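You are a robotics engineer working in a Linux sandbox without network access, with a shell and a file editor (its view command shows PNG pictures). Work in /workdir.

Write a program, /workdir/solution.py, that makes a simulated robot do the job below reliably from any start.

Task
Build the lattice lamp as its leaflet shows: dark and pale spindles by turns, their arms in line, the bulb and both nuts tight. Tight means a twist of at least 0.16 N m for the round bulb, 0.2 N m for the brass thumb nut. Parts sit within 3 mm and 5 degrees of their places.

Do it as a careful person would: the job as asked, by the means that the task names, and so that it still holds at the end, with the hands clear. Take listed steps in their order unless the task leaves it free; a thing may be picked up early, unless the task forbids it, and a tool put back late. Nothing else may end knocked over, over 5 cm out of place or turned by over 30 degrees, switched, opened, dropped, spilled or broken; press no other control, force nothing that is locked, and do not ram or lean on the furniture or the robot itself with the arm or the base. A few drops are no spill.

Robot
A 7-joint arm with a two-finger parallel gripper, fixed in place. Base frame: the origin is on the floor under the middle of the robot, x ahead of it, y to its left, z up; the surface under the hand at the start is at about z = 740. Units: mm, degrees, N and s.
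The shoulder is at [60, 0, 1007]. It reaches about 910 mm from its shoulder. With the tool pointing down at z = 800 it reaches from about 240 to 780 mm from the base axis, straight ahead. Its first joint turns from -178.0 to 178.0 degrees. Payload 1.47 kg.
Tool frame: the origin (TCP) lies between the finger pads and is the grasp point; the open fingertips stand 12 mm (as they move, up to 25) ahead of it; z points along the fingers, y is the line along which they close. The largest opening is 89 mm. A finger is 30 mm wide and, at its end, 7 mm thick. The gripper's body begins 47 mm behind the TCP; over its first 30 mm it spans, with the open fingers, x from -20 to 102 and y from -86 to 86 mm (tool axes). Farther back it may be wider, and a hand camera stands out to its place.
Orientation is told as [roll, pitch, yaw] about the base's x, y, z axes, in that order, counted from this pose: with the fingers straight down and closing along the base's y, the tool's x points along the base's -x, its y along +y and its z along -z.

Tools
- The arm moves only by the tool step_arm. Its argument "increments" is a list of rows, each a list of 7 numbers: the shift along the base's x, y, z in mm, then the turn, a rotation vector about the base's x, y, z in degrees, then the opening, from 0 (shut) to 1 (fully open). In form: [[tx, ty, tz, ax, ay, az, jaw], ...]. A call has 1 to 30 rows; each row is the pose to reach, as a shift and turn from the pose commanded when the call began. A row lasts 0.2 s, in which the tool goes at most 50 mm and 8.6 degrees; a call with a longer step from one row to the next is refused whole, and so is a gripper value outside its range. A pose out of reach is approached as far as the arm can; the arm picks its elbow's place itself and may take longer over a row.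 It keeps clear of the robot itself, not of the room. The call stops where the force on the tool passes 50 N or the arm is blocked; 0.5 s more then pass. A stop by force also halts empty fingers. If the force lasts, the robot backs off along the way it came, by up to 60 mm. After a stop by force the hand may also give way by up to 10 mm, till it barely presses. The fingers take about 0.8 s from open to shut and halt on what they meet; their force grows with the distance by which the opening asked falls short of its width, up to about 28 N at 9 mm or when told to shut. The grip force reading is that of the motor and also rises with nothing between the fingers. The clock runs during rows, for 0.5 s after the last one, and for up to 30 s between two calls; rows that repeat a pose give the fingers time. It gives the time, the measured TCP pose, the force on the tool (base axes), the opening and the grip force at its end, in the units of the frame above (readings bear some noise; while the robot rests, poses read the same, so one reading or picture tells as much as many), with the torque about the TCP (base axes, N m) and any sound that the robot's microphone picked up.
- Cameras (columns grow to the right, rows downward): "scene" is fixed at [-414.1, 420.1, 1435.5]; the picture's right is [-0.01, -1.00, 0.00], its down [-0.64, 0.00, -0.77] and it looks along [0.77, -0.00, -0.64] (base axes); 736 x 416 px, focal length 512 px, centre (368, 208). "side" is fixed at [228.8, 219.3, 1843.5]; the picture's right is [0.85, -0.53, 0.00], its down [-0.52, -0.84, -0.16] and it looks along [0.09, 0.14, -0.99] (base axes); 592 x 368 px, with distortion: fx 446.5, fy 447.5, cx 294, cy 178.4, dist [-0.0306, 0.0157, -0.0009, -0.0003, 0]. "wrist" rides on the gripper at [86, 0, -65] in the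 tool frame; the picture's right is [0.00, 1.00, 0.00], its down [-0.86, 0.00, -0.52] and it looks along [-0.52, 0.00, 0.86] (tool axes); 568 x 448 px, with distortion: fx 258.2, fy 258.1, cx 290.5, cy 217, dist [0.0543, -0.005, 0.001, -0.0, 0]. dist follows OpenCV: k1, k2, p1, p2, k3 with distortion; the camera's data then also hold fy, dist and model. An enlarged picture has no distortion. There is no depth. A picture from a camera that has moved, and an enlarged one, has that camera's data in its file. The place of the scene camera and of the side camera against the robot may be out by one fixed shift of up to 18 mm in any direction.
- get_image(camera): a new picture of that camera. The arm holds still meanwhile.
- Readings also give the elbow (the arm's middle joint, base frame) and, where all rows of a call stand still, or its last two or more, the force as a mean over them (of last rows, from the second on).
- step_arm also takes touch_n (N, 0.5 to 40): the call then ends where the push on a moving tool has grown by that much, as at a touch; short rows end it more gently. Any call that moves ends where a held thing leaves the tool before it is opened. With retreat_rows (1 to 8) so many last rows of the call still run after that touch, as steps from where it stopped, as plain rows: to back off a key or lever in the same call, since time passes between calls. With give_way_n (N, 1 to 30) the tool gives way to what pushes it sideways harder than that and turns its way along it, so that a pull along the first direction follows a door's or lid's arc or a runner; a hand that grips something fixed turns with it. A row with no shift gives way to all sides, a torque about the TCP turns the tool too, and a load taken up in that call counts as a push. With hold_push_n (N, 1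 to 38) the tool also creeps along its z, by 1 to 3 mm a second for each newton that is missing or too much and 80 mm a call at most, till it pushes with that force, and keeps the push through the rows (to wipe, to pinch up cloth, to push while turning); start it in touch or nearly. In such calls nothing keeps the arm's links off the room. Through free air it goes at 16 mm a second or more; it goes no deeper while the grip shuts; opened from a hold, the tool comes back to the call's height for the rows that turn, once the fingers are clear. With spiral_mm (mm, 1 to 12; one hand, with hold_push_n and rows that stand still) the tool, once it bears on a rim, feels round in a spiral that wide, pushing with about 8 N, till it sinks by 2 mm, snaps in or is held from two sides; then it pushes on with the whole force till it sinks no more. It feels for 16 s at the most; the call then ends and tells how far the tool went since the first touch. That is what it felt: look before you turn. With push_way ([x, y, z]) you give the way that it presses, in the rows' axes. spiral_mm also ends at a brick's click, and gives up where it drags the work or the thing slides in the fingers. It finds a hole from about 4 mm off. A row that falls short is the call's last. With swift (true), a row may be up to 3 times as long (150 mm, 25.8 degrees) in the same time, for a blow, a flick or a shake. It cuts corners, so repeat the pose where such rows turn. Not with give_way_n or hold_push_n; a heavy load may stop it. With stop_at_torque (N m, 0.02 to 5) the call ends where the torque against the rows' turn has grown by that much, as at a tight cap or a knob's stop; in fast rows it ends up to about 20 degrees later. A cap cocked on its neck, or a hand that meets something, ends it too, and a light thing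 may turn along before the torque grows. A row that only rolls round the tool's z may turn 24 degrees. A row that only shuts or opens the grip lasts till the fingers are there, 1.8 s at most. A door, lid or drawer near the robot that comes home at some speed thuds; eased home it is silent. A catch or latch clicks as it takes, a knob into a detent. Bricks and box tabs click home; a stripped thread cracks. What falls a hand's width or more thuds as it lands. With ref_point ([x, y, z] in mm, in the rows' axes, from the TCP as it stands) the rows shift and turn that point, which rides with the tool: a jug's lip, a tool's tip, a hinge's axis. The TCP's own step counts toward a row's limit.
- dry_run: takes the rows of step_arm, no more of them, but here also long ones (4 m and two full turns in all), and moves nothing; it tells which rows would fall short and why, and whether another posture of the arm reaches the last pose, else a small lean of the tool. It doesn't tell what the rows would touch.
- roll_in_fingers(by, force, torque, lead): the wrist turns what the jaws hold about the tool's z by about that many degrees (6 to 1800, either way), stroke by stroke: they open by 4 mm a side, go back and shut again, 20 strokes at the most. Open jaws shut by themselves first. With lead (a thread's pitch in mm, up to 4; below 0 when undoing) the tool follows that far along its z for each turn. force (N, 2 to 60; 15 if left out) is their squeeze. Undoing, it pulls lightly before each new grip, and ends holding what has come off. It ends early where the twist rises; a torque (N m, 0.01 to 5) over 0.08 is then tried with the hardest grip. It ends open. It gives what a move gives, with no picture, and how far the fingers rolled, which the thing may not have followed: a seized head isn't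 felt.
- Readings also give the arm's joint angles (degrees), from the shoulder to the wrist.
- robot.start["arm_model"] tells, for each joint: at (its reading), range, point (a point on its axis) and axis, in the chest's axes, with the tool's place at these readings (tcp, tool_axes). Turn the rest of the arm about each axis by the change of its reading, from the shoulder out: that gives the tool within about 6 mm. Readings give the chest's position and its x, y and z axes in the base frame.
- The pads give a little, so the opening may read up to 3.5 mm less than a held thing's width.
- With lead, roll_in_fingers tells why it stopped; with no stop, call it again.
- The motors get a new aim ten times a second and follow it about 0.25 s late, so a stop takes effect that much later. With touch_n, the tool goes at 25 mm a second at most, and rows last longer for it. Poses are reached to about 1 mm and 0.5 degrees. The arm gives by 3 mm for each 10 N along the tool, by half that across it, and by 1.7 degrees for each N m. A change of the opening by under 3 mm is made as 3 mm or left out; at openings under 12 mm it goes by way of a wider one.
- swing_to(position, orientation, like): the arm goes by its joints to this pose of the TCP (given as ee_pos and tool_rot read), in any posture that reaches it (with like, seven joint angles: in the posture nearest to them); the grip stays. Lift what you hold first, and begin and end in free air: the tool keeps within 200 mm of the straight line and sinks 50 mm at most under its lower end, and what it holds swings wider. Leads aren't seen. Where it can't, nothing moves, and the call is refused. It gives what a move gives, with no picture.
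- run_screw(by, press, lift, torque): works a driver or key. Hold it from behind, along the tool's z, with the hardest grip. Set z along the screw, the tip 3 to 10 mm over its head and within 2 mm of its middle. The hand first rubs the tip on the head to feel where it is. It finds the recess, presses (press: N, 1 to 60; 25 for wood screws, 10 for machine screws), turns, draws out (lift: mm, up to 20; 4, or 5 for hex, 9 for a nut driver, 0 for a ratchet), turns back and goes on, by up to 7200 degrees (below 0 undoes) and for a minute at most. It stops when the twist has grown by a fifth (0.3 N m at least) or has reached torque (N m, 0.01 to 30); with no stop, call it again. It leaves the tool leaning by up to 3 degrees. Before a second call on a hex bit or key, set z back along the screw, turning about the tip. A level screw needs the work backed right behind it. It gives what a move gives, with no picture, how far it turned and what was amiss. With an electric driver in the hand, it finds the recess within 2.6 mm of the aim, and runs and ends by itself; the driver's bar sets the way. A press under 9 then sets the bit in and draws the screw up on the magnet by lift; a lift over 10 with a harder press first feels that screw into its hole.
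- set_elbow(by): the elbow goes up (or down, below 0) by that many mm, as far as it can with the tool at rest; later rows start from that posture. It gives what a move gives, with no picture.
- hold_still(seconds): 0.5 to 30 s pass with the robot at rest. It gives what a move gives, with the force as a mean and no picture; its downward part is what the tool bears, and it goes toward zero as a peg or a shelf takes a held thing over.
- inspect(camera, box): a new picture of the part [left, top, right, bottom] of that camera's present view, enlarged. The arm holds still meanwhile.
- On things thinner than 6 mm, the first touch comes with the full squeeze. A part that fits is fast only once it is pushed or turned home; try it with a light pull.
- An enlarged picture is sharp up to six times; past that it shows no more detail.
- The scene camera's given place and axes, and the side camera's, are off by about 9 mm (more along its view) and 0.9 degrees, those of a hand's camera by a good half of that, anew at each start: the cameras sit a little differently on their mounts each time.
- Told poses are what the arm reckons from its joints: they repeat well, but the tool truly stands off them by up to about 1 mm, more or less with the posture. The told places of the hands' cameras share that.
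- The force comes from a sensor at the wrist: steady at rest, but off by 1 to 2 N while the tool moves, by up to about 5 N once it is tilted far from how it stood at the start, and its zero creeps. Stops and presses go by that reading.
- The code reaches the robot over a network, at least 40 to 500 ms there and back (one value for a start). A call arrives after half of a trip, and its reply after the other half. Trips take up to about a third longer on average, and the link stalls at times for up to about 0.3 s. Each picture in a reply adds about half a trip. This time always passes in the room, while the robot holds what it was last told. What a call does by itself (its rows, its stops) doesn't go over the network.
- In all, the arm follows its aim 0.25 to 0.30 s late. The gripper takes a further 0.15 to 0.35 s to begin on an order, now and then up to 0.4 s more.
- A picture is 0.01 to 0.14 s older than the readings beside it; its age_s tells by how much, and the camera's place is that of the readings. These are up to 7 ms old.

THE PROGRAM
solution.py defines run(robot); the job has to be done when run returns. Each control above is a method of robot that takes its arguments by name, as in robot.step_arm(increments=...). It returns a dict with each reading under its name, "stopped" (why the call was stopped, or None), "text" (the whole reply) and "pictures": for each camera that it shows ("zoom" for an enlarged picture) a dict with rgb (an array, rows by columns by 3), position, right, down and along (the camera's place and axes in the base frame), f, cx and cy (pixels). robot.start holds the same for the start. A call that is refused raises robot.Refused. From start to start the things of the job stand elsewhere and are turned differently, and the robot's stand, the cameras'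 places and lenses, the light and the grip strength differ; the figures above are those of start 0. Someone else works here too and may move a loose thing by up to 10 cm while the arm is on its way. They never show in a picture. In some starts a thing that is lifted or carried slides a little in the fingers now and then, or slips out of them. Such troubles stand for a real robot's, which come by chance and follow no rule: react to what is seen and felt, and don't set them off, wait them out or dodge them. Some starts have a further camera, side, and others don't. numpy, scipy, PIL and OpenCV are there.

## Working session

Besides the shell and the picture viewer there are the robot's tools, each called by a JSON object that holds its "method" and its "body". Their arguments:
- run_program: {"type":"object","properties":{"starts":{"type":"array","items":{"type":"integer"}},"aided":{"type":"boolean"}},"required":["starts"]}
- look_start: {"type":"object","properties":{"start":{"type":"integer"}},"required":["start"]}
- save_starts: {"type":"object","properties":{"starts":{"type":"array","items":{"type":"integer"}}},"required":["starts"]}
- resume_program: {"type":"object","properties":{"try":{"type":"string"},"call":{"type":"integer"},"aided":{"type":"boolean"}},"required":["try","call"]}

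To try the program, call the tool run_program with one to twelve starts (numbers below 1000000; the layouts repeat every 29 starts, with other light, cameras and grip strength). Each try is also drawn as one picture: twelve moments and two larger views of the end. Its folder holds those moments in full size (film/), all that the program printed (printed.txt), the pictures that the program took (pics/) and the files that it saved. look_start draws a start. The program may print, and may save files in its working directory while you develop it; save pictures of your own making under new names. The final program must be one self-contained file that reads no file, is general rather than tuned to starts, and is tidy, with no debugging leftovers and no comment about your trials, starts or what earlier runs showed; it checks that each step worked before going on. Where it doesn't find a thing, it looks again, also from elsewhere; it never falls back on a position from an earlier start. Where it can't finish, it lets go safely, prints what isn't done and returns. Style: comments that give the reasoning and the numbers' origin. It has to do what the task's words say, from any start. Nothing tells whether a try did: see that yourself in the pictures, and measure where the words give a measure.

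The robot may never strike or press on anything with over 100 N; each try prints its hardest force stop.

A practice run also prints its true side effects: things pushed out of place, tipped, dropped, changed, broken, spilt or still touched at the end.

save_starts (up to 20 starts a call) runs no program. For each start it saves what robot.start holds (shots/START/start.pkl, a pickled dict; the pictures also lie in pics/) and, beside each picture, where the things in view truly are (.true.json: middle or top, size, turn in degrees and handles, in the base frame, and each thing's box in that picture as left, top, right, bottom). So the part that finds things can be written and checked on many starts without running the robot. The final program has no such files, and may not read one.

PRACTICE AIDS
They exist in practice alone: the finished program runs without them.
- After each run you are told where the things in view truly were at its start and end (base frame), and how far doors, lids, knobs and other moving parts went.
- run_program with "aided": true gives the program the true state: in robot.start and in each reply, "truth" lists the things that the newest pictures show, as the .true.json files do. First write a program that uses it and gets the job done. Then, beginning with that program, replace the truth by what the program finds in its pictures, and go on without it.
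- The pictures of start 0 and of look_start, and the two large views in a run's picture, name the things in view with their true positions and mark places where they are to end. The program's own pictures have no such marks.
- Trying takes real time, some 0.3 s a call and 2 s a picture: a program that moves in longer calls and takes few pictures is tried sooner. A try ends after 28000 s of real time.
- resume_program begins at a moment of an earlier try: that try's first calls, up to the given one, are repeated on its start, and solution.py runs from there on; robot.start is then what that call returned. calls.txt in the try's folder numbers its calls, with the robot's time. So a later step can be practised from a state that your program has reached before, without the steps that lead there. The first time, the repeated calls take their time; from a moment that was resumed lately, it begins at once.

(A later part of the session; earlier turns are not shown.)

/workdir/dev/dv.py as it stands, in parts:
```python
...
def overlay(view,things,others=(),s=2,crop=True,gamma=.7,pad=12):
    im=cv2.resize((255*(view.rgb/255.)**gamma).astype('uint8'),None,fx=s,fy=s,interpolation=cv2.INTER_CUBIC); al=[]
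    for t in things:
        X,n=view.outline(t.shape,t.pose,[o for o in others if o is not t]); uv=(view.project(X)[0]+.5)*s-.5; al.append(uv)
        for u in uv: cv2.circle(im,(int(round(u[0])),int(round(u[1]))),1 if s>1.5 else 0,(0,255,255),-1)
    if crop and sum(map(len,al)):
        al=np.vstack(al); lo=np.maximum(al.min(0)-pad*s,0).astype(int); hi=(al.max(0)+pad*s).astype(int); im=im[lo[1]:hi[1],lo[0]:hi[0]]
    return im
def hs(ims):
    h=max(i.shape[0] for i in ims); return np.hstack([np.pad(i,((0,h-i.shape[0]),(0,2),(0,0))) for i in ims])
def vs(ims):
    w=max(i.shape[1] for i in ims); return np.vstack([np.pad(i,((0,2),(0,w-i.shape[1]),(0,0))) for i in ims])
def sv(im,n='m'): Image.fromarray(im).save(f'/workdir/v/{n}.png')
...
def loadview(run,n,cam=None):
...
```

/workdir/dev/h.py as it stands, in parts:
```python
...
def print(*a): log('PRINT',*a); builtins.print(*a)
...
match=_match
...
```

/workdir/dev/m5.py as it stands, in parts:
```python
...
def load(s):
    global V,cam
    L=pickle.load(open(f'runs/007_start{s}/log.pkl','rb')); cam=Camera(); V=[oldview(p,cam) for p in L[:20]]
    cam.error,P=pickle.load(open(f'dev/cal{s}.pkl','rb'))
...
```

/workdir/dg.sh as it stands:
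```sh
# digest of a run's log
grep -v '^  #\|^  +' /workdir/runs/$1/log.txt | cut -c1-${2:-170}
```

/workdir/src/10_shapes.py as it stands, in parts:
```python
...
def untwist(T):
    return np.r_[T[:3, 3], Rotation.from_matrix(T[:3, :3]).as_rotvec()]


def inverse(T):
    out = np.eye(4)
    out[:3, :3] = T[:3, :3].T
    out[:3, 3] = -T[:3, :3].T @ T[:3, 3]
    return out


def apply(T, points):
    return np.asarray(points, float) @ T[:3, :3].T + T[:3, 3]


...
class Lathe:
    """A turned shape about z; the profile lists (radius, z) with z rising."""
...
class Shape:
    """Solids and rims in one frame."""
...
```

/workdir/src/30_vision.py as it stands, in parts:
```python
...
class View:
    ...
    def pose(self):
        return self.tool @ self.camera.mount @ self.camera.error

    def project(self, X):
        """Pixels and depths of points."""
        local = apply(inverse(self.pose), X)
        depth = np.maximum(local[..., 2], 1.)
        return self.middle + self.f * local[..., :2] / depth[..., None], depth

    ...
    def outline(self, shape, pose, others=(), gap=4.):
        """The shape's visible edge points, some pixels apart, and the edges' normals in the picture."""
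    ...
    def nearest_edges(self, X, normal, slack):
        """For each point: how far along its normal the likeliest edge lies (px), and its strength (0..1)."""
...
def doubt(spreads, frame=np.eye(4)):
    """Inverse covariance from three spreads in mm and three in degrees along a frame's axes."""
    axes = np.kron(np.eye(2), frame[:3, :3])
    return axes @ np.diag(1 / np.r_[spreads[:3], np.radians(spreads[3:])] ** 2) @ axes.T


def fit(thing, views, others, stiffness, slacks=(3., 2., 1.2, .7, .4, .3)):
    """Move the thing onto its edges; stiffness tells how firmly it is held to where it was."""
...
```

View /workdir/v/m.png

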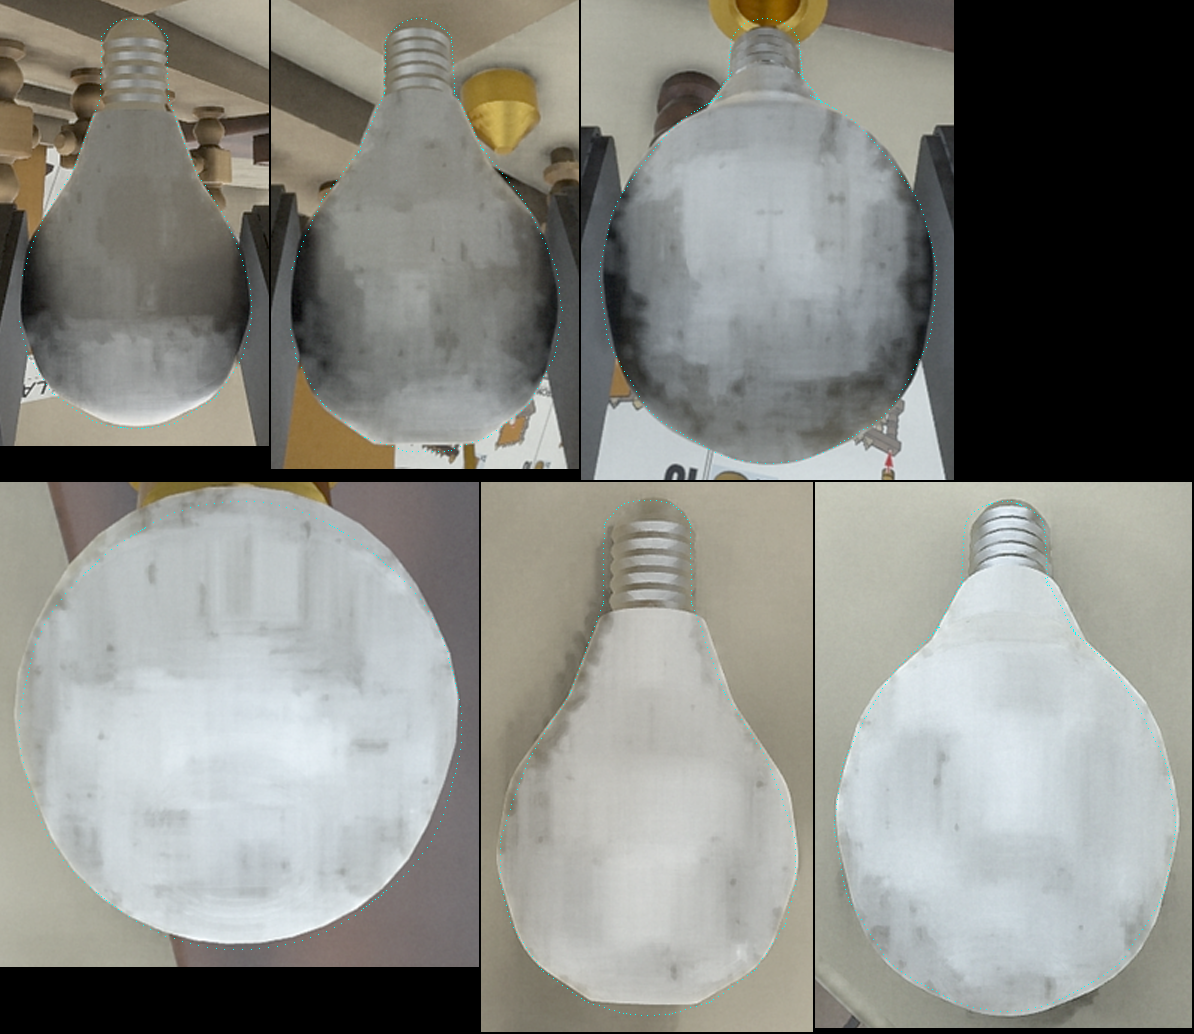

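```bash
cd /workdir && cat > dev/m31.py <<'E'
import sys; sys.path.insert(0,'/workdir/dev')
from dv import *
def build(**d):
    return Shape(Lathe([(d['rc']-.6,d['z0']),(d['rc'],d['z0']+1),(d['rc'],d['z1']),(d['r1'],d['z1']+.01),(d['r2'],d['z2']),(d['r3'],d['z3']),(d['r4'],55.6),(d['r5'],d['z5']),(d['r6'],d['z6'])],colour='white'))
dims=dict(rc=6.8,z0=3.,z1=17.,r1=8.,r2=13.,z2=33.,r3=21.,z3=45.,r4=22.8,r5=19.5,z5=66.,r6=8.,z6=76.)
groups=[('022_start19',(74,78),'free'),('022_start2',(78,82),'free'),('022_start1',(74,78),'free'),('022_start10',(74,78),'free'),('022_start14',(75,79),'free'),('022_start19',(98,102),'free'),
 ('022_start19',(86,),'hand'),('022_start1',(85,),'hand'),('022_start14',(88,),'hand'),('022_start2',(90,),'hand'),('022_start10',(111,),'hand'),('022_start1',(110,),'hand')]
G=[]
for run,ns,how in groups:
    V=[loadview(run,n) for n in ns]; b=[t for t in V[-1].things if t.kind=='bulb'][0]; G.append((b,V,[t for t in V[-1].things if t is not b],how,b.pose.copy()))
def setshape():
    s=build(**dims)
    for g in G: g[0].shape=s
def refit(sl):
    for b,V,O,how,_ in G: fit(b,V,O,doubt([4,4,4,4,4,4]) if how=='free' else doubt([3,1,3,3,3,3],V[0].tool),sl)
def score(slack):
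    setshape(); tot=0
    for b,V,O,how,_ in G:
        for v in V:
            X,nn=v.outline(b.shape,b.pose,O,gap=4.)
            o,s,sg=v.nearest_edges(X,nn,slack); tot+=(s*(np.exp(-.5*(o/sg)**2)-.4)).sum()
    return tot
setshape(); refit((3,2,1.5,1,.7))
for st in (1.2,1.,.7,.5,.3,.2):
    slack=max(st*.7,.25)
    for k in dims:
        x=dims[k]; c=[]
        for d in (-1,-.5,0,.5,1):
            dims[k]=x+d*st*(.4 if k in('r4','rc') else 1); c.append((score(slack),-abs(d),dims[k]))
        dims[k]=round(max(c)[2],2)
    setshape(); refit((slack,)*3); print(st,dims,round(score(.3)),flush=True)
ims=[]
for (b,V,O,how,p0),g in zip(G,groups):
    print(g,np.round(match(b,V,O),2),'ball',apply(b.pose,[0,0,55.6]),'lean',round(b.lean,1),'in tool',(apply(inverse(V[-1].tool)@b.pose,[0,0,55.6])), np.degrees(untwist(inverse(V[-1].tool)@b.pose@inverse(p0)@V[-1].tool)[3:]))
    ims.append(overlay(V[0],[b],O+[b],s=1.1))
sv(vs([hs(ims[:4]),hs(ims[6:11])]))
E
time python3 dev/m31.py
```

```text
1.2 {'rc': 6.8, 'z0': 3.0, 'z1': 17.6, 'r1': 8.0, 'r2': 13.6, 'z2': 32.4, 'r3': 21.0, 'z3': 45.0, 'r4': 22.56, 'r5': 18.9, 'z5': 67.2, 'r6': 9.2, 'z6': 76.0} 1667
1.0 {'rc': 6.8, 'z0': 3.0, 'z1': 17.6, 'r1': 8.0, 'r2': 13.6, 'z2': 32.4, 'r3': 21.0, 'z3': 44.5, 'r4': 22.56, 'r5': 18.9, 'z5': 67.2, 'r6': 9.2, 'z6': 76.0} 1716
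0.7 {'rc': 6.8, 'z0': 3.0, 'z1': 17.95, 'r1': 8.0, 'r2': 13.6, 'z2': 32.05, 'r3': 21.0, 'z3': 44.5, 'r4': 22.7, 'r5': 18.9, 'z5': 67.2, 'r6': 9.2, 'z6': 76.0} 1767
0.5 {'rc': 6.8, 'z0': 3.0, 'z1': 17.95, 'r1': 8.0, 'r2': 13.6, 'z2': 32.05, 'r3': 21.0, 'z3': 44.25, 'r4': 22.7, 'r5': 18.9, 'z5': 67.2, 'r6': 8.95, 'z6': 76.0} 1799
0.3 {'rc': 6.8, 'z0': 3.15, 'z1': 17.95, 'r1': 8.15, 'r2': 13.6, 'z2': 32.05, 'r3': 21.0, 'z3': 44.1, 'r4': 22.76, 'r5': 18.9, 'z5': 67.2, 'r6': 9.25, 'z6': 76.0} 1811
0.2 {'rc': 6.8, 'z0': 3.05, 'z1': 18.05, 'r1': 8.25, 'r2': 13.6, 'z2': 32.05, 'r3': 21.1, 'z3': 44.2, 'r4': 22.76, 'r5': 18.9, 'z5': 67.4, 'r6': 9.35, 'z6': 76.0} 1849
('022_start19', (74, 78), 'free') [  0.84 545.  ] ball [601.39  42.82 765.09] lean 69.6 in tool [-1.16 -0.07 12.23] [-0.07  2.23  0.08]
('022_start2', (78, 82), 'free') [  0.77 737.  ] ball [ 263.83 -370.05  764.58] lean 71.2 in tool [-2.92  0.04 12.7 ] [-0.01  3.52 -0.  ]
('022_start1', (74, 78), 'free') [  0.83 642.  ] ball [ 596.8  -130.73  765.89] lean 70.4 in tool [-2.18 -0.3  12.26] [0.03 4.59 0.01]
('022_start10', (74, 78), 'free') [  0.71 528.  ] ball [ 667.02 -171.2   764.41] lean 70.4 in tool [-0.05  0.13 11.29] [ 0.14 -0.23  0.1 ]
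('022_start14', (75, 79), 'free') [  0.78 607.  ] ball [ 693.2  -102.77  802.02] lean 0.8 in tool [-1.38  0.11 10.17] [ 0.1   0.78 -0.  ]
('022_start19', (98, 102), 'free') [  0.75 618.  ] ball [689.73 -45.58 802.08] lean 2.1 in tool [-0.92  0.25 10.32] [-0.43  2.06  0.  ]
('022_start19', (86,), 'hand') [  0.77 187.  ] ball [689.36 -43.23 837.38] lean 0.5 in tool [-1.58  0.11 13.43] [ 0.03 -0.26 -0.03]
('022_start1', (85,), 'hand') [  0.73 244.  ] ball [583.45  -8.73 836.83] lean 3.7 in tool [-2.69 -0.   12.8 ] [ 0.34  3.69 -0.16]
('022_start14', (88,), 'hand') [  0.72 322.  ] ball [601.04 318.72 881.78] lean 0.1 in tool [-0.81  0.01 10.63] [0.09 0.15 0.  ]
('022_start2', (90,), 'hand') [  0.79 318.  ] ball [493.3  -14.93 881.77] lean 3.2 in tool [-2.91 -0.05 12.48] [-0.06  3.29 -0.  ]
('022_start10', (111,), 'hand') [  0.74 326.  ] ball [609.95 253.81 884.06] lean 0.1 in tool [ 0.   -0.02  9.04] [-0.25  0.07 -0.  ]
('022_start1', (110,), 'hand') [  0.71 324.  ] ball [411.8  333.93 882.64] lean 0.2 in tool [-0.64  0.01 10.35] [0.31 0.04 0.  ]
real	0m34.837s
user	0m34.892s
sys	0m0.144s
```

View /workdir/v/m.png

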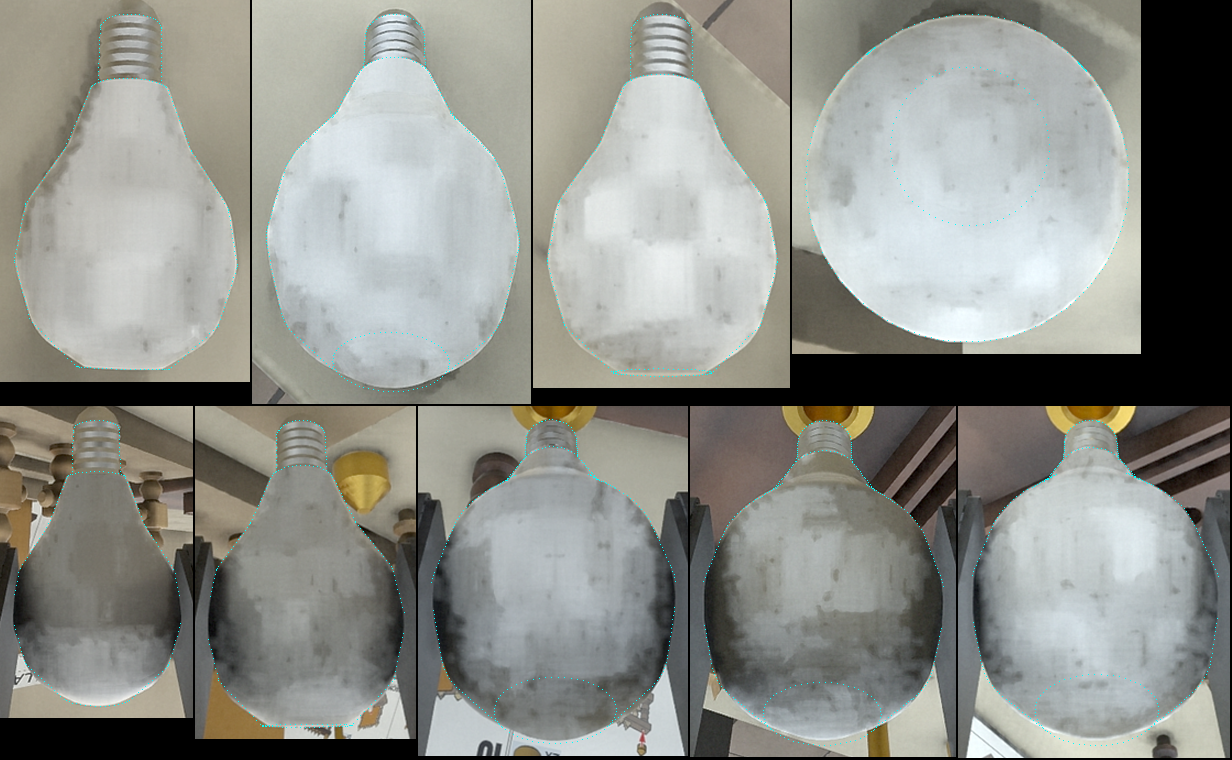

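```bash
cd /workdir && for s in 1 10 14; do awk '/BUILD bulb/{p=1} /BUILD lower/{p=0} p' runs/022_start$s/log.txt | grep -B3 -A7 "^lowered" | tail -11 | grep -v TEXT | cut -c1-170; echo; done; python3 - <<'E'
import sys; sys.path.insert(0,'/workdir/dev')
from dv import *
for run,n in (('022_start14',88),('022_start10',111),('022_start1',110)):
    v=loadview(run,n); print(run,v.tool[2,3],v.things[0].pose[2,3])
E
```

```text
  #112 2x[0,0,-10,0,0,0,0]{'touch_n': 6.0} -> [412.6,333.2,883] F[0.1,0.1,-0.4] T[0,0.02,0.01] w44.4  
  #113 6x[0,0,-8.5,0,0,0,0]{'touch_n': 14.0} -> [413.2,332.3,874.1] F[0.6,-1.3,0] T[-0.07,-0.01,-0.01] w44.4  
  #114 5x[0,0,-6.3,0,0,0,0]{'touch_n': 9.0} -> [413.3,332,871.6] F[-0.1,-4.7,5.5] T[-0.15,0.2,0] w44.4  
lowered [0.1, -0.9, 1.4] calls 4
  #115 roll_in_fingers{'by': 360,'force': 15,'torque': 0.22399999999999998,'lead': 2.8} -> [413,332.6,870.5] F[0.4,-0.1,0.1] T[0.03,0.03,-0.01] w64.8  
  #116 roll_in_fingers{'by': 360,'force': 15,'torque': 0.22399999999999998,'lead': 2.8} -> [412.6,333.7,867.7] F[0.4,-0.1,-0.4] T[0.03,0.04,0] w64.8  
  #117 roll_in_fingers{'by': 360,'force': 15,'torque': 0.22399999999999998,'lead': 2.8} -> [412.5,333.3,866.4] F[0.5,0,0.1] T[0.01,0.06,-0.01] w64.8  the twist at the wri
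  #118 1x[0,0,0,0,0,0,0.6] -> [412.5,333.3,866.4] F[0.5,0,0.1] T[0.01,0.05,-0.01] w54.7  

  #113 3x[0,0,-10,0,0,0,0]{'touch_n': 6.0} -> [610.3,252.6,882.8] F[0.4,0,0.1] T[0.01,0.06,0.01] w44.0  
  #114 6x[0,0,-8.5,0,0,0,0]{'touch_n': 14.0} -> [610.1,252.7,874.6] F[0.4,-0.1,-0.2] T[0,0.06,0] w44.0  
  #115 5x[0,0,-6.3,0,0,0,0]{'touch_n': 9.0} -> [610.2,252.2,870.9] F[-1.1,-0.9,3.4] T[-0.09,0.11,0] w44.0  
lowered [0.3, -0.7, 0.6] calls 4
  #116 roll_in_fingers{'by': 360,'force': 15,'torque': 0.22399999999999998,'lead': 2.8} -> [610.1,253.1,869] F[0.6,0.2,0.4] T[-0.02,0.09,0.01] w64.8  
  #117 roll_in_fingers{'by': 360,'force': 15,'torque': 0.22399999999999998,'lead': 2.8} -> [610,253.5,867.1] F[0.5,0.4,0.4] T[-0.06,0.08,0] w64.8  
  #118 roll_in_fingers{'by': 360,'force': 15,'torque': 0.22399999999999998,'lead': 2.8} -> [610.2,253.4,864] F[0.5,0.1,0] T[-0.01,0.06,0] w64.8  the twist at the wrist ro
  #119 1x[0,0,0,0,0,0,0.6] -> [610.2,253.4,864] F[0.2,0.1,-0.1] T[0,0.01,0.01] w54.8  

  #90 2x[0,0,-9.8,0,0,0,0]{'touch_n': 6.0} -> [599.8,318.4,882.7] F[0,0.2,-0.1] T[-0.03,0,-0.01] w44.8  
  #91 6x[0,0,-8.5,0,0,0,0]{'touch_n': 14.0} -> [599.4,317.2,873.6] F[-0.1,-1,-0.5] T[0.02,-0.03,-0.01] w44.8  
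  #92 5x[0,0,-6.3,0,0,0,0]{'touch_n': 9.0} -> [599.2,316.9,870.9] F[-1.5,-2.6,1] T[-0.04,0.01,-0.03] w44.8  stopped in row 5: TOUCH; the commanded pose now lies on the ro
lowered [-0.6, -0.8, 1.1] calls 4
  #93 roll_in_fingers{'by': 360,'force': 15,'torque': 0.22399999999999998,'lead': 2.8} -> [599.8,318.3,869.2] F[-0.2,0.1,0.1] T[-0.03,-0.03,-0.01] w65.9  
  #94 roll_in_fingers{'by': 360,'force': 15,'torque': 0.22399999999999998,'lead': 2.8} -> [599.8,318,867.2] F[0.2,0,-0.1] T[-0.02,0.04,-0.01] w65.3  
  #95 roll_in_fingers{'by': 360,'force': 15,'torque': 0.22399999999999998,'lead': 2.8} -> [599.7,318.5,865.1] F[0.1,0,0.2] T[-0.01,0.01,0] w65.3  the twist at the wrist r
  #96 1x[0,0,0,0,0,0,0.6] -> [599.7,318.5,865.1] F[0.1,0,0.1] T[-0.01,0.02,-0.01] w55.2  

022_start14 892.4 739.919645729451
022_start10 893.1 740.6234564960052
022_start1 893.0 740.3761984333372
```

```bash
cd /workdir && cat > dev/m30.py <<'E'
import sys; sys.path.insert(0,'/workdir/dev')
from dv import *
ims=[]
for run,n in (('022_start19',86),('022_start1',85),('022_start19',74),('022_start19',78),('022_start1',74),('022_start1',78),('022_start19',164)):
    v=loadview(run,n); b=[t for t in v.things if t.kind=='bulb'][0]
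    u=v.project(apply(b.pose,[0,0,5]))[0].astype(int); r=40
    im=np.pad(v.rgb,((r,r),(r,r),(0,0)))[u[1]:u[1]+2*r,u[0]:u[0]+2*r]
    ims.append(cv2.resize((255*(im/255.)**.7).astype('uint8'),None,fx=2.6,fy=2.6,interpolation=cv2.INTER_CUBIC))
sv(hs(ims))
E
python3 dev/m30.py
```

```text
(no output)
```

View /workdir/v/m.png

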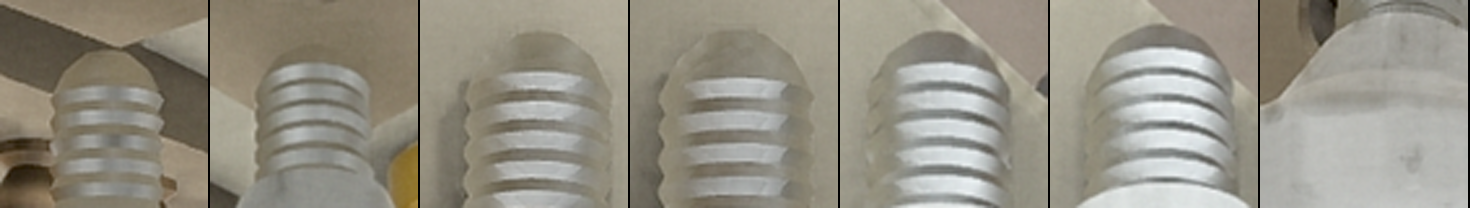

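```bash
cd /workdir && cat > solution.py <<'E'
def run(robot):
    def go(tag,rows,**k):
        r=robot.step_arm(increments=rows,**k); print(tag,r['ee_pos'],r['wrist_force'],r['ft_torque'],r['gripper_width'],(r['stopped'] or '')[:60]); return r
    go('rest',[[0,0,0,0,0,0,0]]*3)
    r=go('pull',[[0,0,k,0,0,0,0] for k in (1,2,3,4,5)],touch_n=6)
    go('rest',[[0,0,0,0,0,0,0]]*3)
    r=go('down',[[0,0,-k,0,0,0,0] for k in (1,2,3,4,5,6,7)],touch_n=5)
    go('rest',[[0,0,0,0,0,0,0]]*3)
    go('open',[[0,0,0,0,0,0,.8]]*5)
    robot.hold_still(seconds=2)
    robot.get_image(camera='wrist')
    go('shut',[[0,0,0,0,0,0,0]]*5)
    go('turn',[[0,0,0,0,0,-7.5*k,0] for k in (1,2,3,4)])
    r=go('pull',[[0,0,k,0,0,0,0] for k in (1,2,3,4,5)],touch_n=6)
    go('rest',[[0,0,0,0,0,0,0]]*3)
E
cat runs/022_start14/calls.txt | sed -n 90,95p | cut -c1-150
```

```text
90 113.4 s step_arm
91 115.6 s step_arm
92 117.3 s step_arm
93 147.3 s roll_in_fingers
94 178.3 s roll_in_fingers
95 216.5 s roll_in_fingers
```

{"method": "resume_program", "body": {"try": "022_start14", "call": 92}}

```text
start 14: the program ran to its end; ended at 137 s after 12 calls; force stops 0; side effects: lat bulb is still touched; picture: runs/023_start14/film.png
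truly, at the start (base frame, mm): weighted lamp plinth middle [575.0, 287.0, 845.0], turned -38.0 degrees; dark spindle middle [252.0, 663.0, 780.0], turned 6.0 degrees; dark spindle middle [351.0, 696.0, 780.0], turned -144.0 degrees; dark spindle middle [445.0, 644.0, 780.0], turned 153.0 degrees; dark spindle middle [443.0, 509.0, 791.0], turned -46.0 degrees; dark spindle middle [510.0, 541.0, 780.0], turned 162.0 degrees; pale spindle middle [678.0, 99.0, 791.0], turned -36.0 degrees; pale spindle middle [717.0, 71.0, 791.0], turned -36.0 degrees; pale spindle middle [756.0, 43.0, 791.0], turned -36.0 degrees; pale spindle middle [794.0, 15.0, 791.0], turned -36.0 degrees; pale spindle middle [919.0, 1.0, 780.0], turned 162.0 degrees; bored post middle [308.0, 583.0, 764.0], turned -29.0 degrees; bored post middle [292.0, 412.0, 771.0], turned 31.0 degrees; bored post middle [466.0, 209.0, 771.0], turned -105.0 degrees; bored post middle [658.0, 385.0, 771.0], turned -109.0 degrees; middle rail middle [287.0, 278.0, 750.0], turned 135.0 degrees
truly, at the end (base frame, mm): weighted lamp plinth middle [576.0, 287.0, 845.0], turned -38.0 degrees; dark spindle middle [252.0, 663.0, 780.0], turned 6.0 degrees; dark spindle middle [351.0, 696.0, 780.0], turned -144.0 degrees; dark spindle middle [445.0, 644.0, 780.0], turned 153.0 degrees; dark spindle middle [443.0, 509.0, 791.0], turned -46.0 degrees; dark spindle middle [510.0, 541.0, 780.0], turned 162.0 degrees; pale spindle middle [678.0, 99.0, 791.0], turned -36.0 degrees; pale spindle middle [717.0, 71.0, 791.0], turned -36.0 degrees; pale spindle middle [756.0, 43.0, 791.0], turned -36.0 degrees; pale spindle middle [794.0, 15.0, 791.0], turned -36.0 degrees; pale spindle middle [919.0, 1.0, 780.0], turned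 162.0 degrees; bored post middle [308.0, 583.0, 764.0], turned -29.0 degrees; bored post middle [292.0, 412.0, 771.0], turned 31.0 degrees; bored post middle [466.0, 209.0, 771.0], turned -105.0 degrees; bored post middle [658.0, 385.0, 771.0], turned -109.0 degrees; middle rail middle [287.0, 278.0, 750.0], turned 135.0 degrees
rest [599.4, 316.8, 871.2] [-1.4, -2.7, 1.0] [-0.02, 0.01, -0.03] 44.8 
pull [599.5, 319.0, 876.2] [0.0, 0.0, -0.3] [0.0, 0.0, 0.0] 44.8 
rest [599.5, 318.5, 875.8] [-0.1, 0.0, -0.3] [0.0, -0.02, -0.01] 44.8 
down [599.4, 317.3, 871.1] [-1.3, -2.2, 0.8] [-0.02, 0.05, -0.03] 44.8 stopped in row 7: the force on the tool changed by as much a
rest [599.4, 317.3, 871.1] [-1.2, -2.1, 1.0] [-0.04, 0.05, -0.02] 44.8 
open [599.5, 318.2, 871.1] [0.0, 0.0, 0.1] [-0.01, 0.01, -0.01] 71.2 
shut [599.6, 318.1, 871.3] [0.1, -0.1, 0.2] [0.0, 0.01, 0.0] 44.8 
turn [599.4, 318.3, 871.1] [0.0, 0.3, 0.0] [0.01, 0.01, 0.0] 44.8 
pull [599.4, 318.3, 871.1] [-0.3, -0.2, 0.1] [0.02, 0.04, -0.03] 44.8 stopped in row 5: the force on the tool changed by as much a
rest [599.4, 318.3, 871.1] [0.0, 0.0, 0.2] [0.02, 0.01, -0.02] 44.8
```

```bash
cd /workdir; bash dg.sh 022_start2 200 | awk '/PRINT|False|ACCEPTED|^\+|sight|along|CHECKPOINT|judge/' | cut -c1-150 | sed -n '14,200p' | grep -v "BUILD lower"
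```

```text
judge 274 lower spindle 3 True 0.83/438 [0.4, -0.1, -0.1, -0.0, 0.1, -0.3] TRUE [0.3, -0.7, 0.8] tilt 0 vs 0.2 yaw 0.6
judge 302 lower spindle 2 False 0.70/438 [1.1, -0.1, 0.8, 0.9, -0.1, 87.5] TRUE [-0.3, -0.3, 0.1] tilt 0 vs 0.8 yaw -87.1
PRINT lower spindle 2: the part is not seen to sit right
CHECKPOINT 302 RECOVER lower spindle 2 t 596.8
judge 324 lower spindle 3 True 0.63/883 [-0.2, -0.1, -0.0, -0.3, -0.2, -0.6] TRUE [0.9, -0.6, 0.5] tilt 0 vs 0.2 yaw 1.0
judge 324 lower spindle 4 True 0.65/875 [-0.3, 0.1, 0.0, -0.0, -0.1, 0.2] TRUE [1.0, -0.2, 0.5] tilt 0 vs 0.0 yaw 0.2
judge 324 lower spindle 1 True 0.66/844 [0.4, 0.2, 0.0, 0.1, -0.2, -0.8] TRUE [0.3, -0.1, 0.3] tilt 0 vs 0.2 yaw 0.2
judge 324 lower spindle 5 True 0.59/777 [0.1, 0.4, -0.0, -0.1, -0.1, 0.2] TRUE [0.6, 0.1, 0.7] tilt 0 vs 0.1 yaw 0.1
judge 324 lower right post True 0.70/643 [0.2, 0.1, 0.4, 0.1, 0.2, 0.0] TRUE [0.6, 0.0, 0.3] tilt 0 vs 0.3
judge 324 lower left post True 0.72/759 [0.3, -0.4, 0.2, -0.0, 0.0, -0.0] TRUE [0.5, -0.2, 0.1] tilt 0 vs 0.1
judge 324 lower spindle 2 True 0.66/867 [-0.2, -0.0, -0.1, 0.1, -0.1, 0.0] TRUE [0.9, -0.3, 0.5] tilt 0 vs 0.2 yaw 0.3
judge 334 lower spindle 2 True 0.68/329 [-0.3, -0.3, 0.3, -0.1, 0.3, -0.1] TRUE [1.1, 0.0, 0.1] tilt 0 vs 0.4 yaw 0.5
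judge 334 lower spindle 3 True 0.61/326 [-0.4, -0.2, 0.4, -0.2, -0.0, 0.7] TRUE [1.2, -0.5, 0.1] tilt 0 vs 0.1 yaw -0.3
judge 334 lower spindle 4 True 0.68/276 [-0.3, -0.2, 0.4, -0.2, -0.3, 0.4] TRUE [1.0, 0.0, 0.2] tilt 0 vs 0.2 yaw -0.1
judge 334 lower spindle 1 False 0.52/393 [0.3, -0.3, 0.4, 0.1, -0.1, 89.8] TRUE [0.4, 0.4, -0.0] tilt 0 vs 0.1 yaw 89.5
judge 334 lower spindle 5 False 0.54/333 [0.4, 0.4, -0.1, 0.4, 0.7, -90.0] TRUE [0.3, 0.1, 0.7] tilt 0 vs 0.8 yaw -89.7
judge 334 lower right post True 0.72/324 [-0.0, 0.3, 0.6, 0.7, 0.7, 0.0] TRUE [0.9, -0.2, 0.1] tilt 0 vs 1.1
judge 334 lower left post True 0.70/349 [0.1, -0.7, 0.8, -0.1, 0.4, -0.0] TRUE [0.7, 0.2, -0.5] tilt 0 vs 0.5
PRINT middle rail: a part under it does not sit right
CHECKPOINT 334 RECOVER middle rail t 666.4
judge 356 lower spindle 2 True 0.65/933 [-0.1, -0.1, -0.3, -0.3, 0.0, 0.1] TRUE [0.7, -0.3, 0.5] tilt 0 vs 0.3 yaw 0.1
judge 356 lower spindle 3 True 0.57/968 [-0.0, 0.1, -0.3, 0.2, -0.1, -1.2] TRUE [0.6, -0.9, 0.5] tilt 0 vs 0.3 yaw 1.4
judge 356 lower spindle 4 True 0.63/950 [-0.4, 0.1, -0.2, -0.1, 0.1, 0.0] TRUE [1.0, -0.4, 0.6] tilt 0 vs 0.2 yaw 0.3
judge 356 lower spindle 1 True 0.62/878 [0.5, 0.4, -0.1, 0.2, -0.1, -0.3] TRUE [0.1, -0.3, 0.3] tilt 0 vs 0.2 yaw -0.5
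judge 356 lower spindle 5 True 0.61/705 [-0.1, 0.6, -0.3, 0.5, -0.1, 0.3] TRUE [0.7, -0.4, 0.6] tilt 0 vs 0.6 yaw -0.1
judge 356 lower right post True 0.70/352 [-0.1, 0.3, 0.3, 0.2, -0.0, 0.0] TRUE [0.8, -0.4, 0.2] tilt 0 vs 0.2
judge 356 lower left post True 0.68/723 [0.4, -0.2, 0.3, 0.1, 0.1, -0.0] TRUE [0.3, -0.3, -0.2] tilt 0 vs 0.2
judge 356 middle rail False 0.21/1968 [0.4, 0.4, -1.1, -0.5, 0.2, 0.2] TRUE [-174.9, 339.8, -102.6] tilt 0 vs 0.5 yaw 89.0
judge 366 lower spindle 2 True 0.68/326 [-0.3, 0.1, -0.3, 0.1, 0.2, -0.2] TRUE [0.9, -0.5, 0.5] tilt 0 vs 0.3 yaw 0.5
judge 366 lower spindle 3 True 0.63/312 [-0.2, 0.3, -0.5, 0.1, -0.2, 0.1] TRUE [0.8, -1.1, 0.8] tilt 0 vs 0.2 yaw 0.2
judge 366 lower spindle 4 True 0.68/271 [-0.2, 0.0, -0.1, -0.2, -0.3, -1.4] TRUE [0.8, -0.3, 0.4] tilt 0 vs 0.3 yaw 1.7
judge 366 lower spindle 1 True 0.61/294 [0.0, 0.2, -0.2, 0.0, 0.4, 0.6] TRUE [0.6, -0.1, 0.4] tilt 0 vs 0.4 yaw -1.4
judge 366 lower spindle 5 True 0.64/222 [-0.3, 0.5, -0.0, 0.3, 0.1, -0.9] TRUE [0.9, -0.2, 0.4] tilt 0 vs 0.4 yaw 1.1
judge 366 lower right post True 0.69/331 [0.1, 0.4, 0.0, 0.6, 0.7, 0.0] TRUE [0.6, -0.5, 0.4] tilt 0 vs 1.0
judge 366 lower left post True 0.69/353 [0.0, -0.2, -0.0, -0.1, 0.3, -0.0] TRUE [0.6, -0.3, 0.2] tilt 0 vs 0.4
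CHECKPOINT 366 BUILD middle rail t 737.0
judge 399 middle rail True 0.66/373 [0.9, 0.3, -0.2, -0.1, -0.1, 0.0] TRUE [-0.1, -0.3, 0.5] tilt 0 vs 0.0 yaw 0.3
CHECKPOINT 399 BUILD upper left post t 800.5
judge 426 upper left post True 0.85/585 [0.6, -0.3, 0.3, -0.0, 0.2, -0.0] TRUE [0.4, -0.2, -0.1] tilt 0 vs 0.3
CHECKPOINT 426 BUILD upper right post t 846.5
judge 455 upper right post True 0.81/572 [1.5, 0.1, 0.8, 0.3, 0.2, 0.0] TRUE [0.2, -0.8, -0.3] tilt 0 vs 0.5
CHECKPOINT 455 BUILD upper spindle 5 t 899.2
judge 484 upper spindle 5 False 0.68/379 [1.6, -0.4, 0.3, -0.7, 0.2, -90.0] TRUE [-0.6, 0.1, 0.1] tilt 0 vs 0.6 yaw 89.3
PRINT upper spindle 5: the part is not seen to sit right
CHECKPOINT 484 RECOVER upper spindle 5 t 948.6
judge 505 upper right post True 0.67/927 [-0.3, 0.2, 0.1, -0.0, -0.1, 0.0] TRUE [0.9, 0.0, 0.1] tilt 0 vs 0.0
judge 505 upper left post True 0.64/478 [-0.2, -0.1, 0.2, 0.5, -0.2, -0.0] TRUE [0.8, -0.4, -0.0] tilt 0 vs 0.6
judge 505 upper spindle 5 True 0.63/997 [-0.3, 0.0, -0.3, 0.1, -0.0, -0.1] TRUE [0.1, -0.4, 0.5] tilt 0 vs 0.2 yaw -0.6
CHECKPOINT 505 BUILD upper spindle 1 t 986.0
judge 531 upper spindle 1 True 0.86/541 [1.1, -0.0, 0.2, 0.0, 0.5, 0.2] TRUE [-0.4, -0.7, 0.0] tilt 0 vs 0.5 yaw 0.1
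CHECKPOINT 531 BUILD upper spindle 4 t 1035.0
judge 560 upper spindle 4 False 0.72/430 [-0.4, -0.2, -1.1, -0.6, 0.7, -89.9] TRUE [1.1, 0.1, 1.4] tilt 0 vs 0.8 yaw -89.8
PRINT upper spindle 4: the part is not seen to sit right
CHECKPOINT 560 RECOVER upper spindle 4 t 1086.3
judge 581 upper spindle 1 True 0.68/1058 [0.3, -0.1, -0.1, -0.0, -0.1, 0.2] TRUE [0.3, -1.0, 0.6] tilt 0 vs 0.1 yaw 0.0
judge 581 upper spindle 5 True 0.63/971 [-0.3, -0.3, -0.3, 0.1, 0.1, -0.1] TRUE [0.9, -0.6, 0.9] tilt 0 vs 0.3 yaw -0.7
judge 581 upper right post True 0.70/909 [-0.0, -0.0, 0.0, -0.0, 0.1, 0.0] TRUE [0.6, -0.2, 0.6] tilt 0 vs 0.1
judge 581 upper left post True 0.73/850 [-0.1, -0.2, 0.0, 0.1, -0.0, -0.0] TRUE [0.7, -0.6, 0.5] tilt 0 vs 0.1
judge 581 upper spindle 4 True 0.65/1044 [-0.0, -0.4, -0.3, -0.1, -0.2, 0.2] TRUE [0.7, -0.2, 0.9] tilt 0 vs 0.2 yaw 0.1
CHECKPOINT 581 BUILD upper spindle 3 t 1124.5
judge 607 upper spindle 3 True 0.87/347 [0.3, -0.3, 0.6, -0.0, 0.9, 0.0] TRUE [0.3, -0.5, 0.0] tilt 0 vs 1.0 yaw 0.2
CHECKPOINT 607 BUILD upper spindle 2 t 1176.8
judge 636 upper spindle 2 True 0.86/346 [-0.3, -0.2, -0.0, -0.4, 0.9, 0.5] TRUE [0.9, 0.3, 0.6] tilt 0 vs 1.0 yaw -0.2
judge 647 upper spindle 2 True 0.62/327 [-0.3, 0.2, 0.0, -0.1, -0.1, 0.5] TRUE [0.9, -0.1, 0.5] tilt 0 vs 0.1 yaw -0.2
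judge 647 upper spindle 3 True 0.68/320 [-0.3, 0.2, 0.1, 0.1, -0.0, -0.4] TRUE [0.9, -0.5, 0.4] tilt 0 vs 0.1 yaw 0.7
judge 647 upper spindle 4 True 0.64/330 [-0.2, 0.6, -0.0, 0.4, -0.1, -1.1] TRUE [0.8, -0.4, 0.6] tilt 0 vs 0.5 yaw 1.3
judge 647 upper spindle 1 True 0.68/303 [0.2, 0.4, 0.4, 0.1, 0.0, 0.4] TRUE [0.4, -0.9, 0.1] tilt 0 vs 0.2 yaw -0.2
judge 647 upper spindle 5 True 0.68/281 [-0.3, 0.3, 0.2, 0.1, -0.0, 0.6] TRUE [0.9, -0.6, 0.5] tilt 0 vs 0.2 yaw -1.3
judge 647 upper right post True 0.70/336 [0.0, 0.4, 0.4, 0.9, 0.0, -0.0] TRUE [0.6, -0.6, 0.2] tilt 0 vs 0.9
judge 647 upper left post True 0.67/360 [-0.5, -0.4, 0.7, -0.0, 0.2, -0.0] TRUE [1.1, -0.4, -0.2] tilt 0 vs 0.2
CHECKPOINT 647 BUILD top rail t 1248.1
judge 675 top rail True 0.80/459 [-0.3, 0.1, -0.3, 0.0, 0.5, -0.2] 
CHECKPOINT 675 BUILD left nut t 1299.7
judge 707 left nut True 0.94/333 [0.9, 0.4, -0.2, 0.0, -0.0, 0.0] 
CHECKPOINT 707 BUILD right nut t 1511.2
judge 744 right nut True 0.94/332 [0.5, 0.3, -0.3, -0.0, 0.0, 0.0] 
CHECKPOINT 744 BUILD panel t 1756.0
along panel 773 0.88/199 change in panel axes [-2.5, 0.2, 1.2, 0.1, 1.0, 0.0]
sight panel [0.5, 0.2, 0.6, 3.5, 0.0, -0.0]
sight panel [0.5, 0.2, 0.6, 3.5, 0.0, -0.0]
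judge 812 panel True 0.84/642 [0.5, -4.3, 0.5, 3.5, 0.1, -0.0] 
CHECKPOINT 812 end t 1876.0
PRINT undone []
```

```bash
cd /workdir && cat > dev/ty.py <<'E'
# true yaw (against the plinth) of the spindles on the lamp, whenever it changes
import sys,glob,pickle,re,numpy as np
run=sys.argv[1]; last={}
for n in sorted(int(re.findall(r'\d+',f.split('/')[-1])[0]) for f in glob.glob(f'/workdir/runs/{run}/v/*.pkl')):
    d=pickle.load(open(f'/workdir/runs/{run}/v/{n}.pkl','rb')); T=d['truth'] or []
    if not d['things']: continue
    P=d['things'][0][1]; py=np.degrees(np.arctan2(P[1,0],P[0,0]))
    for q in T:
        if 'spindle' in q['name']:
            c=(np.array(q['centre'])-P[:3,3])@P[:3,:3]
            if abs(c[1]+42.5)<4 and abs(c[0])<80 and min(abs(c[2]-73),abs(c[2]-155))<4:
                key=(int(c[2]>100),int(round(c[0]/36))); y=round((q['yaw']-py+90)%180-90)
                if key not in last or abs(last[key]-y)>1: print(n,key,y,q['tilt'],c.round(1)); last[key]=y
E
for s in 2 1 10 14; do echo == $s; python3 dev/ty.py 022_start$s | awk '{printf "%s | ",$1" "$2$3" "$4}'; echo; done; awk '/CHECKPOINT 675/{p=1} /CHECKPOINT 744/{p=0} p' runs/022_start2/log.txt | grep -v TEXT | cut -c1-165 | grep -E "plan|roll_in|lowered|touch_n': 9"
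```

```text
== 2
185 (0,2) 0 | 214 (0,-2) -1 | 244 (0,1) 0 | 274 (0,0) 0 | 302 (0,-1) 0 | 484 (1,2) -1 | 531 (1,-2) 0 | 560 (1,1) 0 | 607 (1,0) 0 | 636 (1,-1) 0 | 744 (1,-2) -5 | 
== 1
208 (0,2) 0 | 236 (0,-2) 0 | 265 (0,1) 0 | 295 (0,0) 0 | 323 (0,-1) 0 | 446 (1,2) 0 | 474 (1,-2) 0 | 502 (1,1) 0 | 530 (1,0) 0 | 586 (1,-1) 0 | 
== 10
214 (0,-2) -1 | 245 (0,2) 0 | 276 (0,-1) 0 | 304 (0,0) 0 | 332 (0,1) 0 | 451 (1,-2) 0 | 479 (1,2) 0 | 507 (1,-1) 0 | 536 (1,0) 0 | 629 (1,1) 0 | 
== 14
187 (0,2) 0 | 217 (0,-2) 0 | 247 (0,1) 0 | 276 (0,0) 0 | 304 (0,-1) 0 | 445 (1,2) 0 | 475 (1,-2) 0 | 503 (1,1) 0 | 556 (1,0) 0 | 668 (1,-1) 0 | 
plan left nut cost 0.8 tilt 0 final True take [384.5, -327.0, 767.4, 180.0, -0.0, -0.0] put [391.9, -97.8, 975.9, -179.9, 0.0, 0.7] 0.1s
plan left nut cost 0.8 tilt 0 final True take [384.7, -327.3, 767.1, -180.0, 0.0, -0.0] put [391.9, -97.8, 975.9, -179.9, 0.0, 0.7] 0.0s
  #695 4x[0,0,-6,0,0,0,0]{'touch_n': 9.0} -> [392.1,-97.6,977.1] F[-1,1,4.3] T[-0.07,0.08,-0.03] w25.2  
lowered [0.6, 0.1, 0.7] calls 3
  #696 roll_in_fingers{'by': 360,'force': 15,'torque': 0.27999999999999997,'lead': 1.25} -> [392.4,-97.7,976.3] F[0.2,0.3,0.5] T[-0.04,0.01,-0.03] w38.3  
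  #697 roll_in_fingers{'by': 360,'force': 15,'torque': 0.27999999999999997,'lead': 1.25} -> [392.3,-97.8,975.3] F[0.2,0.6,0.6] T[-0.09,0,-0.03] w38.3  
  #698 roll_in_fingers{'by': 360,'force': 15,'torque': 0.27999999999999997,'lead': 1.25} -> [392.2,-97.8,973.4] F[0.3,0.8,0.4] T[-0.12,0.02,-0.03] w38.3  
  #699 roll_in_fingers{'by': 360,'force': 15,'torque': 0.27999999999999997,'lead': 1.25} -> [392.4,-97.7,972.5] F[0.2,0.6,0.5] T[-0.09,0.01,-0.02] w38.3  
  #700 roll_in_fingers{'by': 360,'force': 15,'torque': 0.27999999999999997,'lead': 1.25} -> [393,-97.8,971.1] F[0,0.8,0.4] T[-0.12,-0.03,-0.03] w38.3  
  #701 roll_in_fingers{'by': 360,'force': 15,'torque': 0.27999999999999997,'lead': 1.25} -> [392.3,-97.6,969.7] F[0.1,0.9,0.7] T[-0.13,-0.01,-0.03] w38.3  
  #702 roll_in_fingers{'by': 360,'force': 15,'torque': 0.27999999999999997,'lead': 1.25} -> [392.1,-97.7,969.7] F[-0.1,0.6,0.6] T[-0.08,-0.04,-0.03] w38.3  the twist
plan right nut cost 1.0 tilt 0 final True take [290.4, -240.3, 767.4, 180.0, 0.0, 180.0] put [597.4, -95.3, 975.8, 180.0, -0.1, 135.7] 0.0s
plan right nut cost 1.0 tilt 0 final True take [290.1, -240.6, 767.1, 180.0, 0.0, 180.0] put [597.4, -95.3, 975.8, 179.9, -0.0, -149.3] 0.0s
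  #729 5x[0,0,-6,0,0,0,0]{'touch_n': 9.0} -> [597.9,-95.6,976.6] F[-2.2,0.9,5.7] T[-0.08,0.04,-0.03] w25.5  
lowered [0.0, -0.1, 0.8] calls 3
  #732 4x[0,0,-5.7,0,0,0,0]{'touch_n': 9.0} -> [598,-95.3,976.6] F[0,1.2,5] T[-0.05,0.03,-0.03] w25.5  
lowered [0.9, 0.1, 0.8] calls 2
  #733 roll_in_fingers{'by': 360,'force': 15,'torque': 0.27999999999999997,'lead': 1.25} -> [598.8,-95.2,975.1] F[0,0.7,0.5] T[-0.1,-0.02,-0.03] w38.9  
  #734 roll_in_fingers{'by': 360,'force': 15,'torque': 0.27999999999999997,'lead': 1.25} -> [598.7,-95.1,974.1] F[0,0.5,0.8] T[-0.08,-0.03,-0.03] w38.9  
  #735 roll_in_fingers{'by': 360,'force': 15,'torque': 0.27999999999999997,'lead': 1.25} -> [598.8,-95.3,972.6] F[-0.1,0.4,0.9] T[-0.06,-0.05,-0.04] w38.9  
  #736 roll_in_fingers{'by': 360,'force': 15,'torque': 0.27999999999999997,'lead': 1.25} -> [598.6,-95.4,971.2] F[-0.1,0.6,0.7] T[-0.09,-0.04,-0.03] w38.9  
  #737 roll_in_fingers{'by': 360,'force': 15,'torque': 0.27999999999999997,'lead': 1.25} -> [598.7,-95.5,970.2] F[-0.1,0.5,0.7] T[-0.07,-0.04,-0.04] w38.3  
  #738 roll_in_fingers{'by': 360,'force': 15,'torque': 0.27999999999999997,'lead': 1.25} -> [599,-95.4,968.9] F[-0.1,0.6,1] T[-0.09,-0.03,-0.04] w38.3  
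  #739 roll_in_fingers{'by': 360,'force': 15,'torque': 0.27999999999999997,'lead': 1.25} -> [599.4,-95,969.4] F[-0.1,0.6,0.9] T[-0.11,-0.04,-0.05] w38.3  the twist a
```

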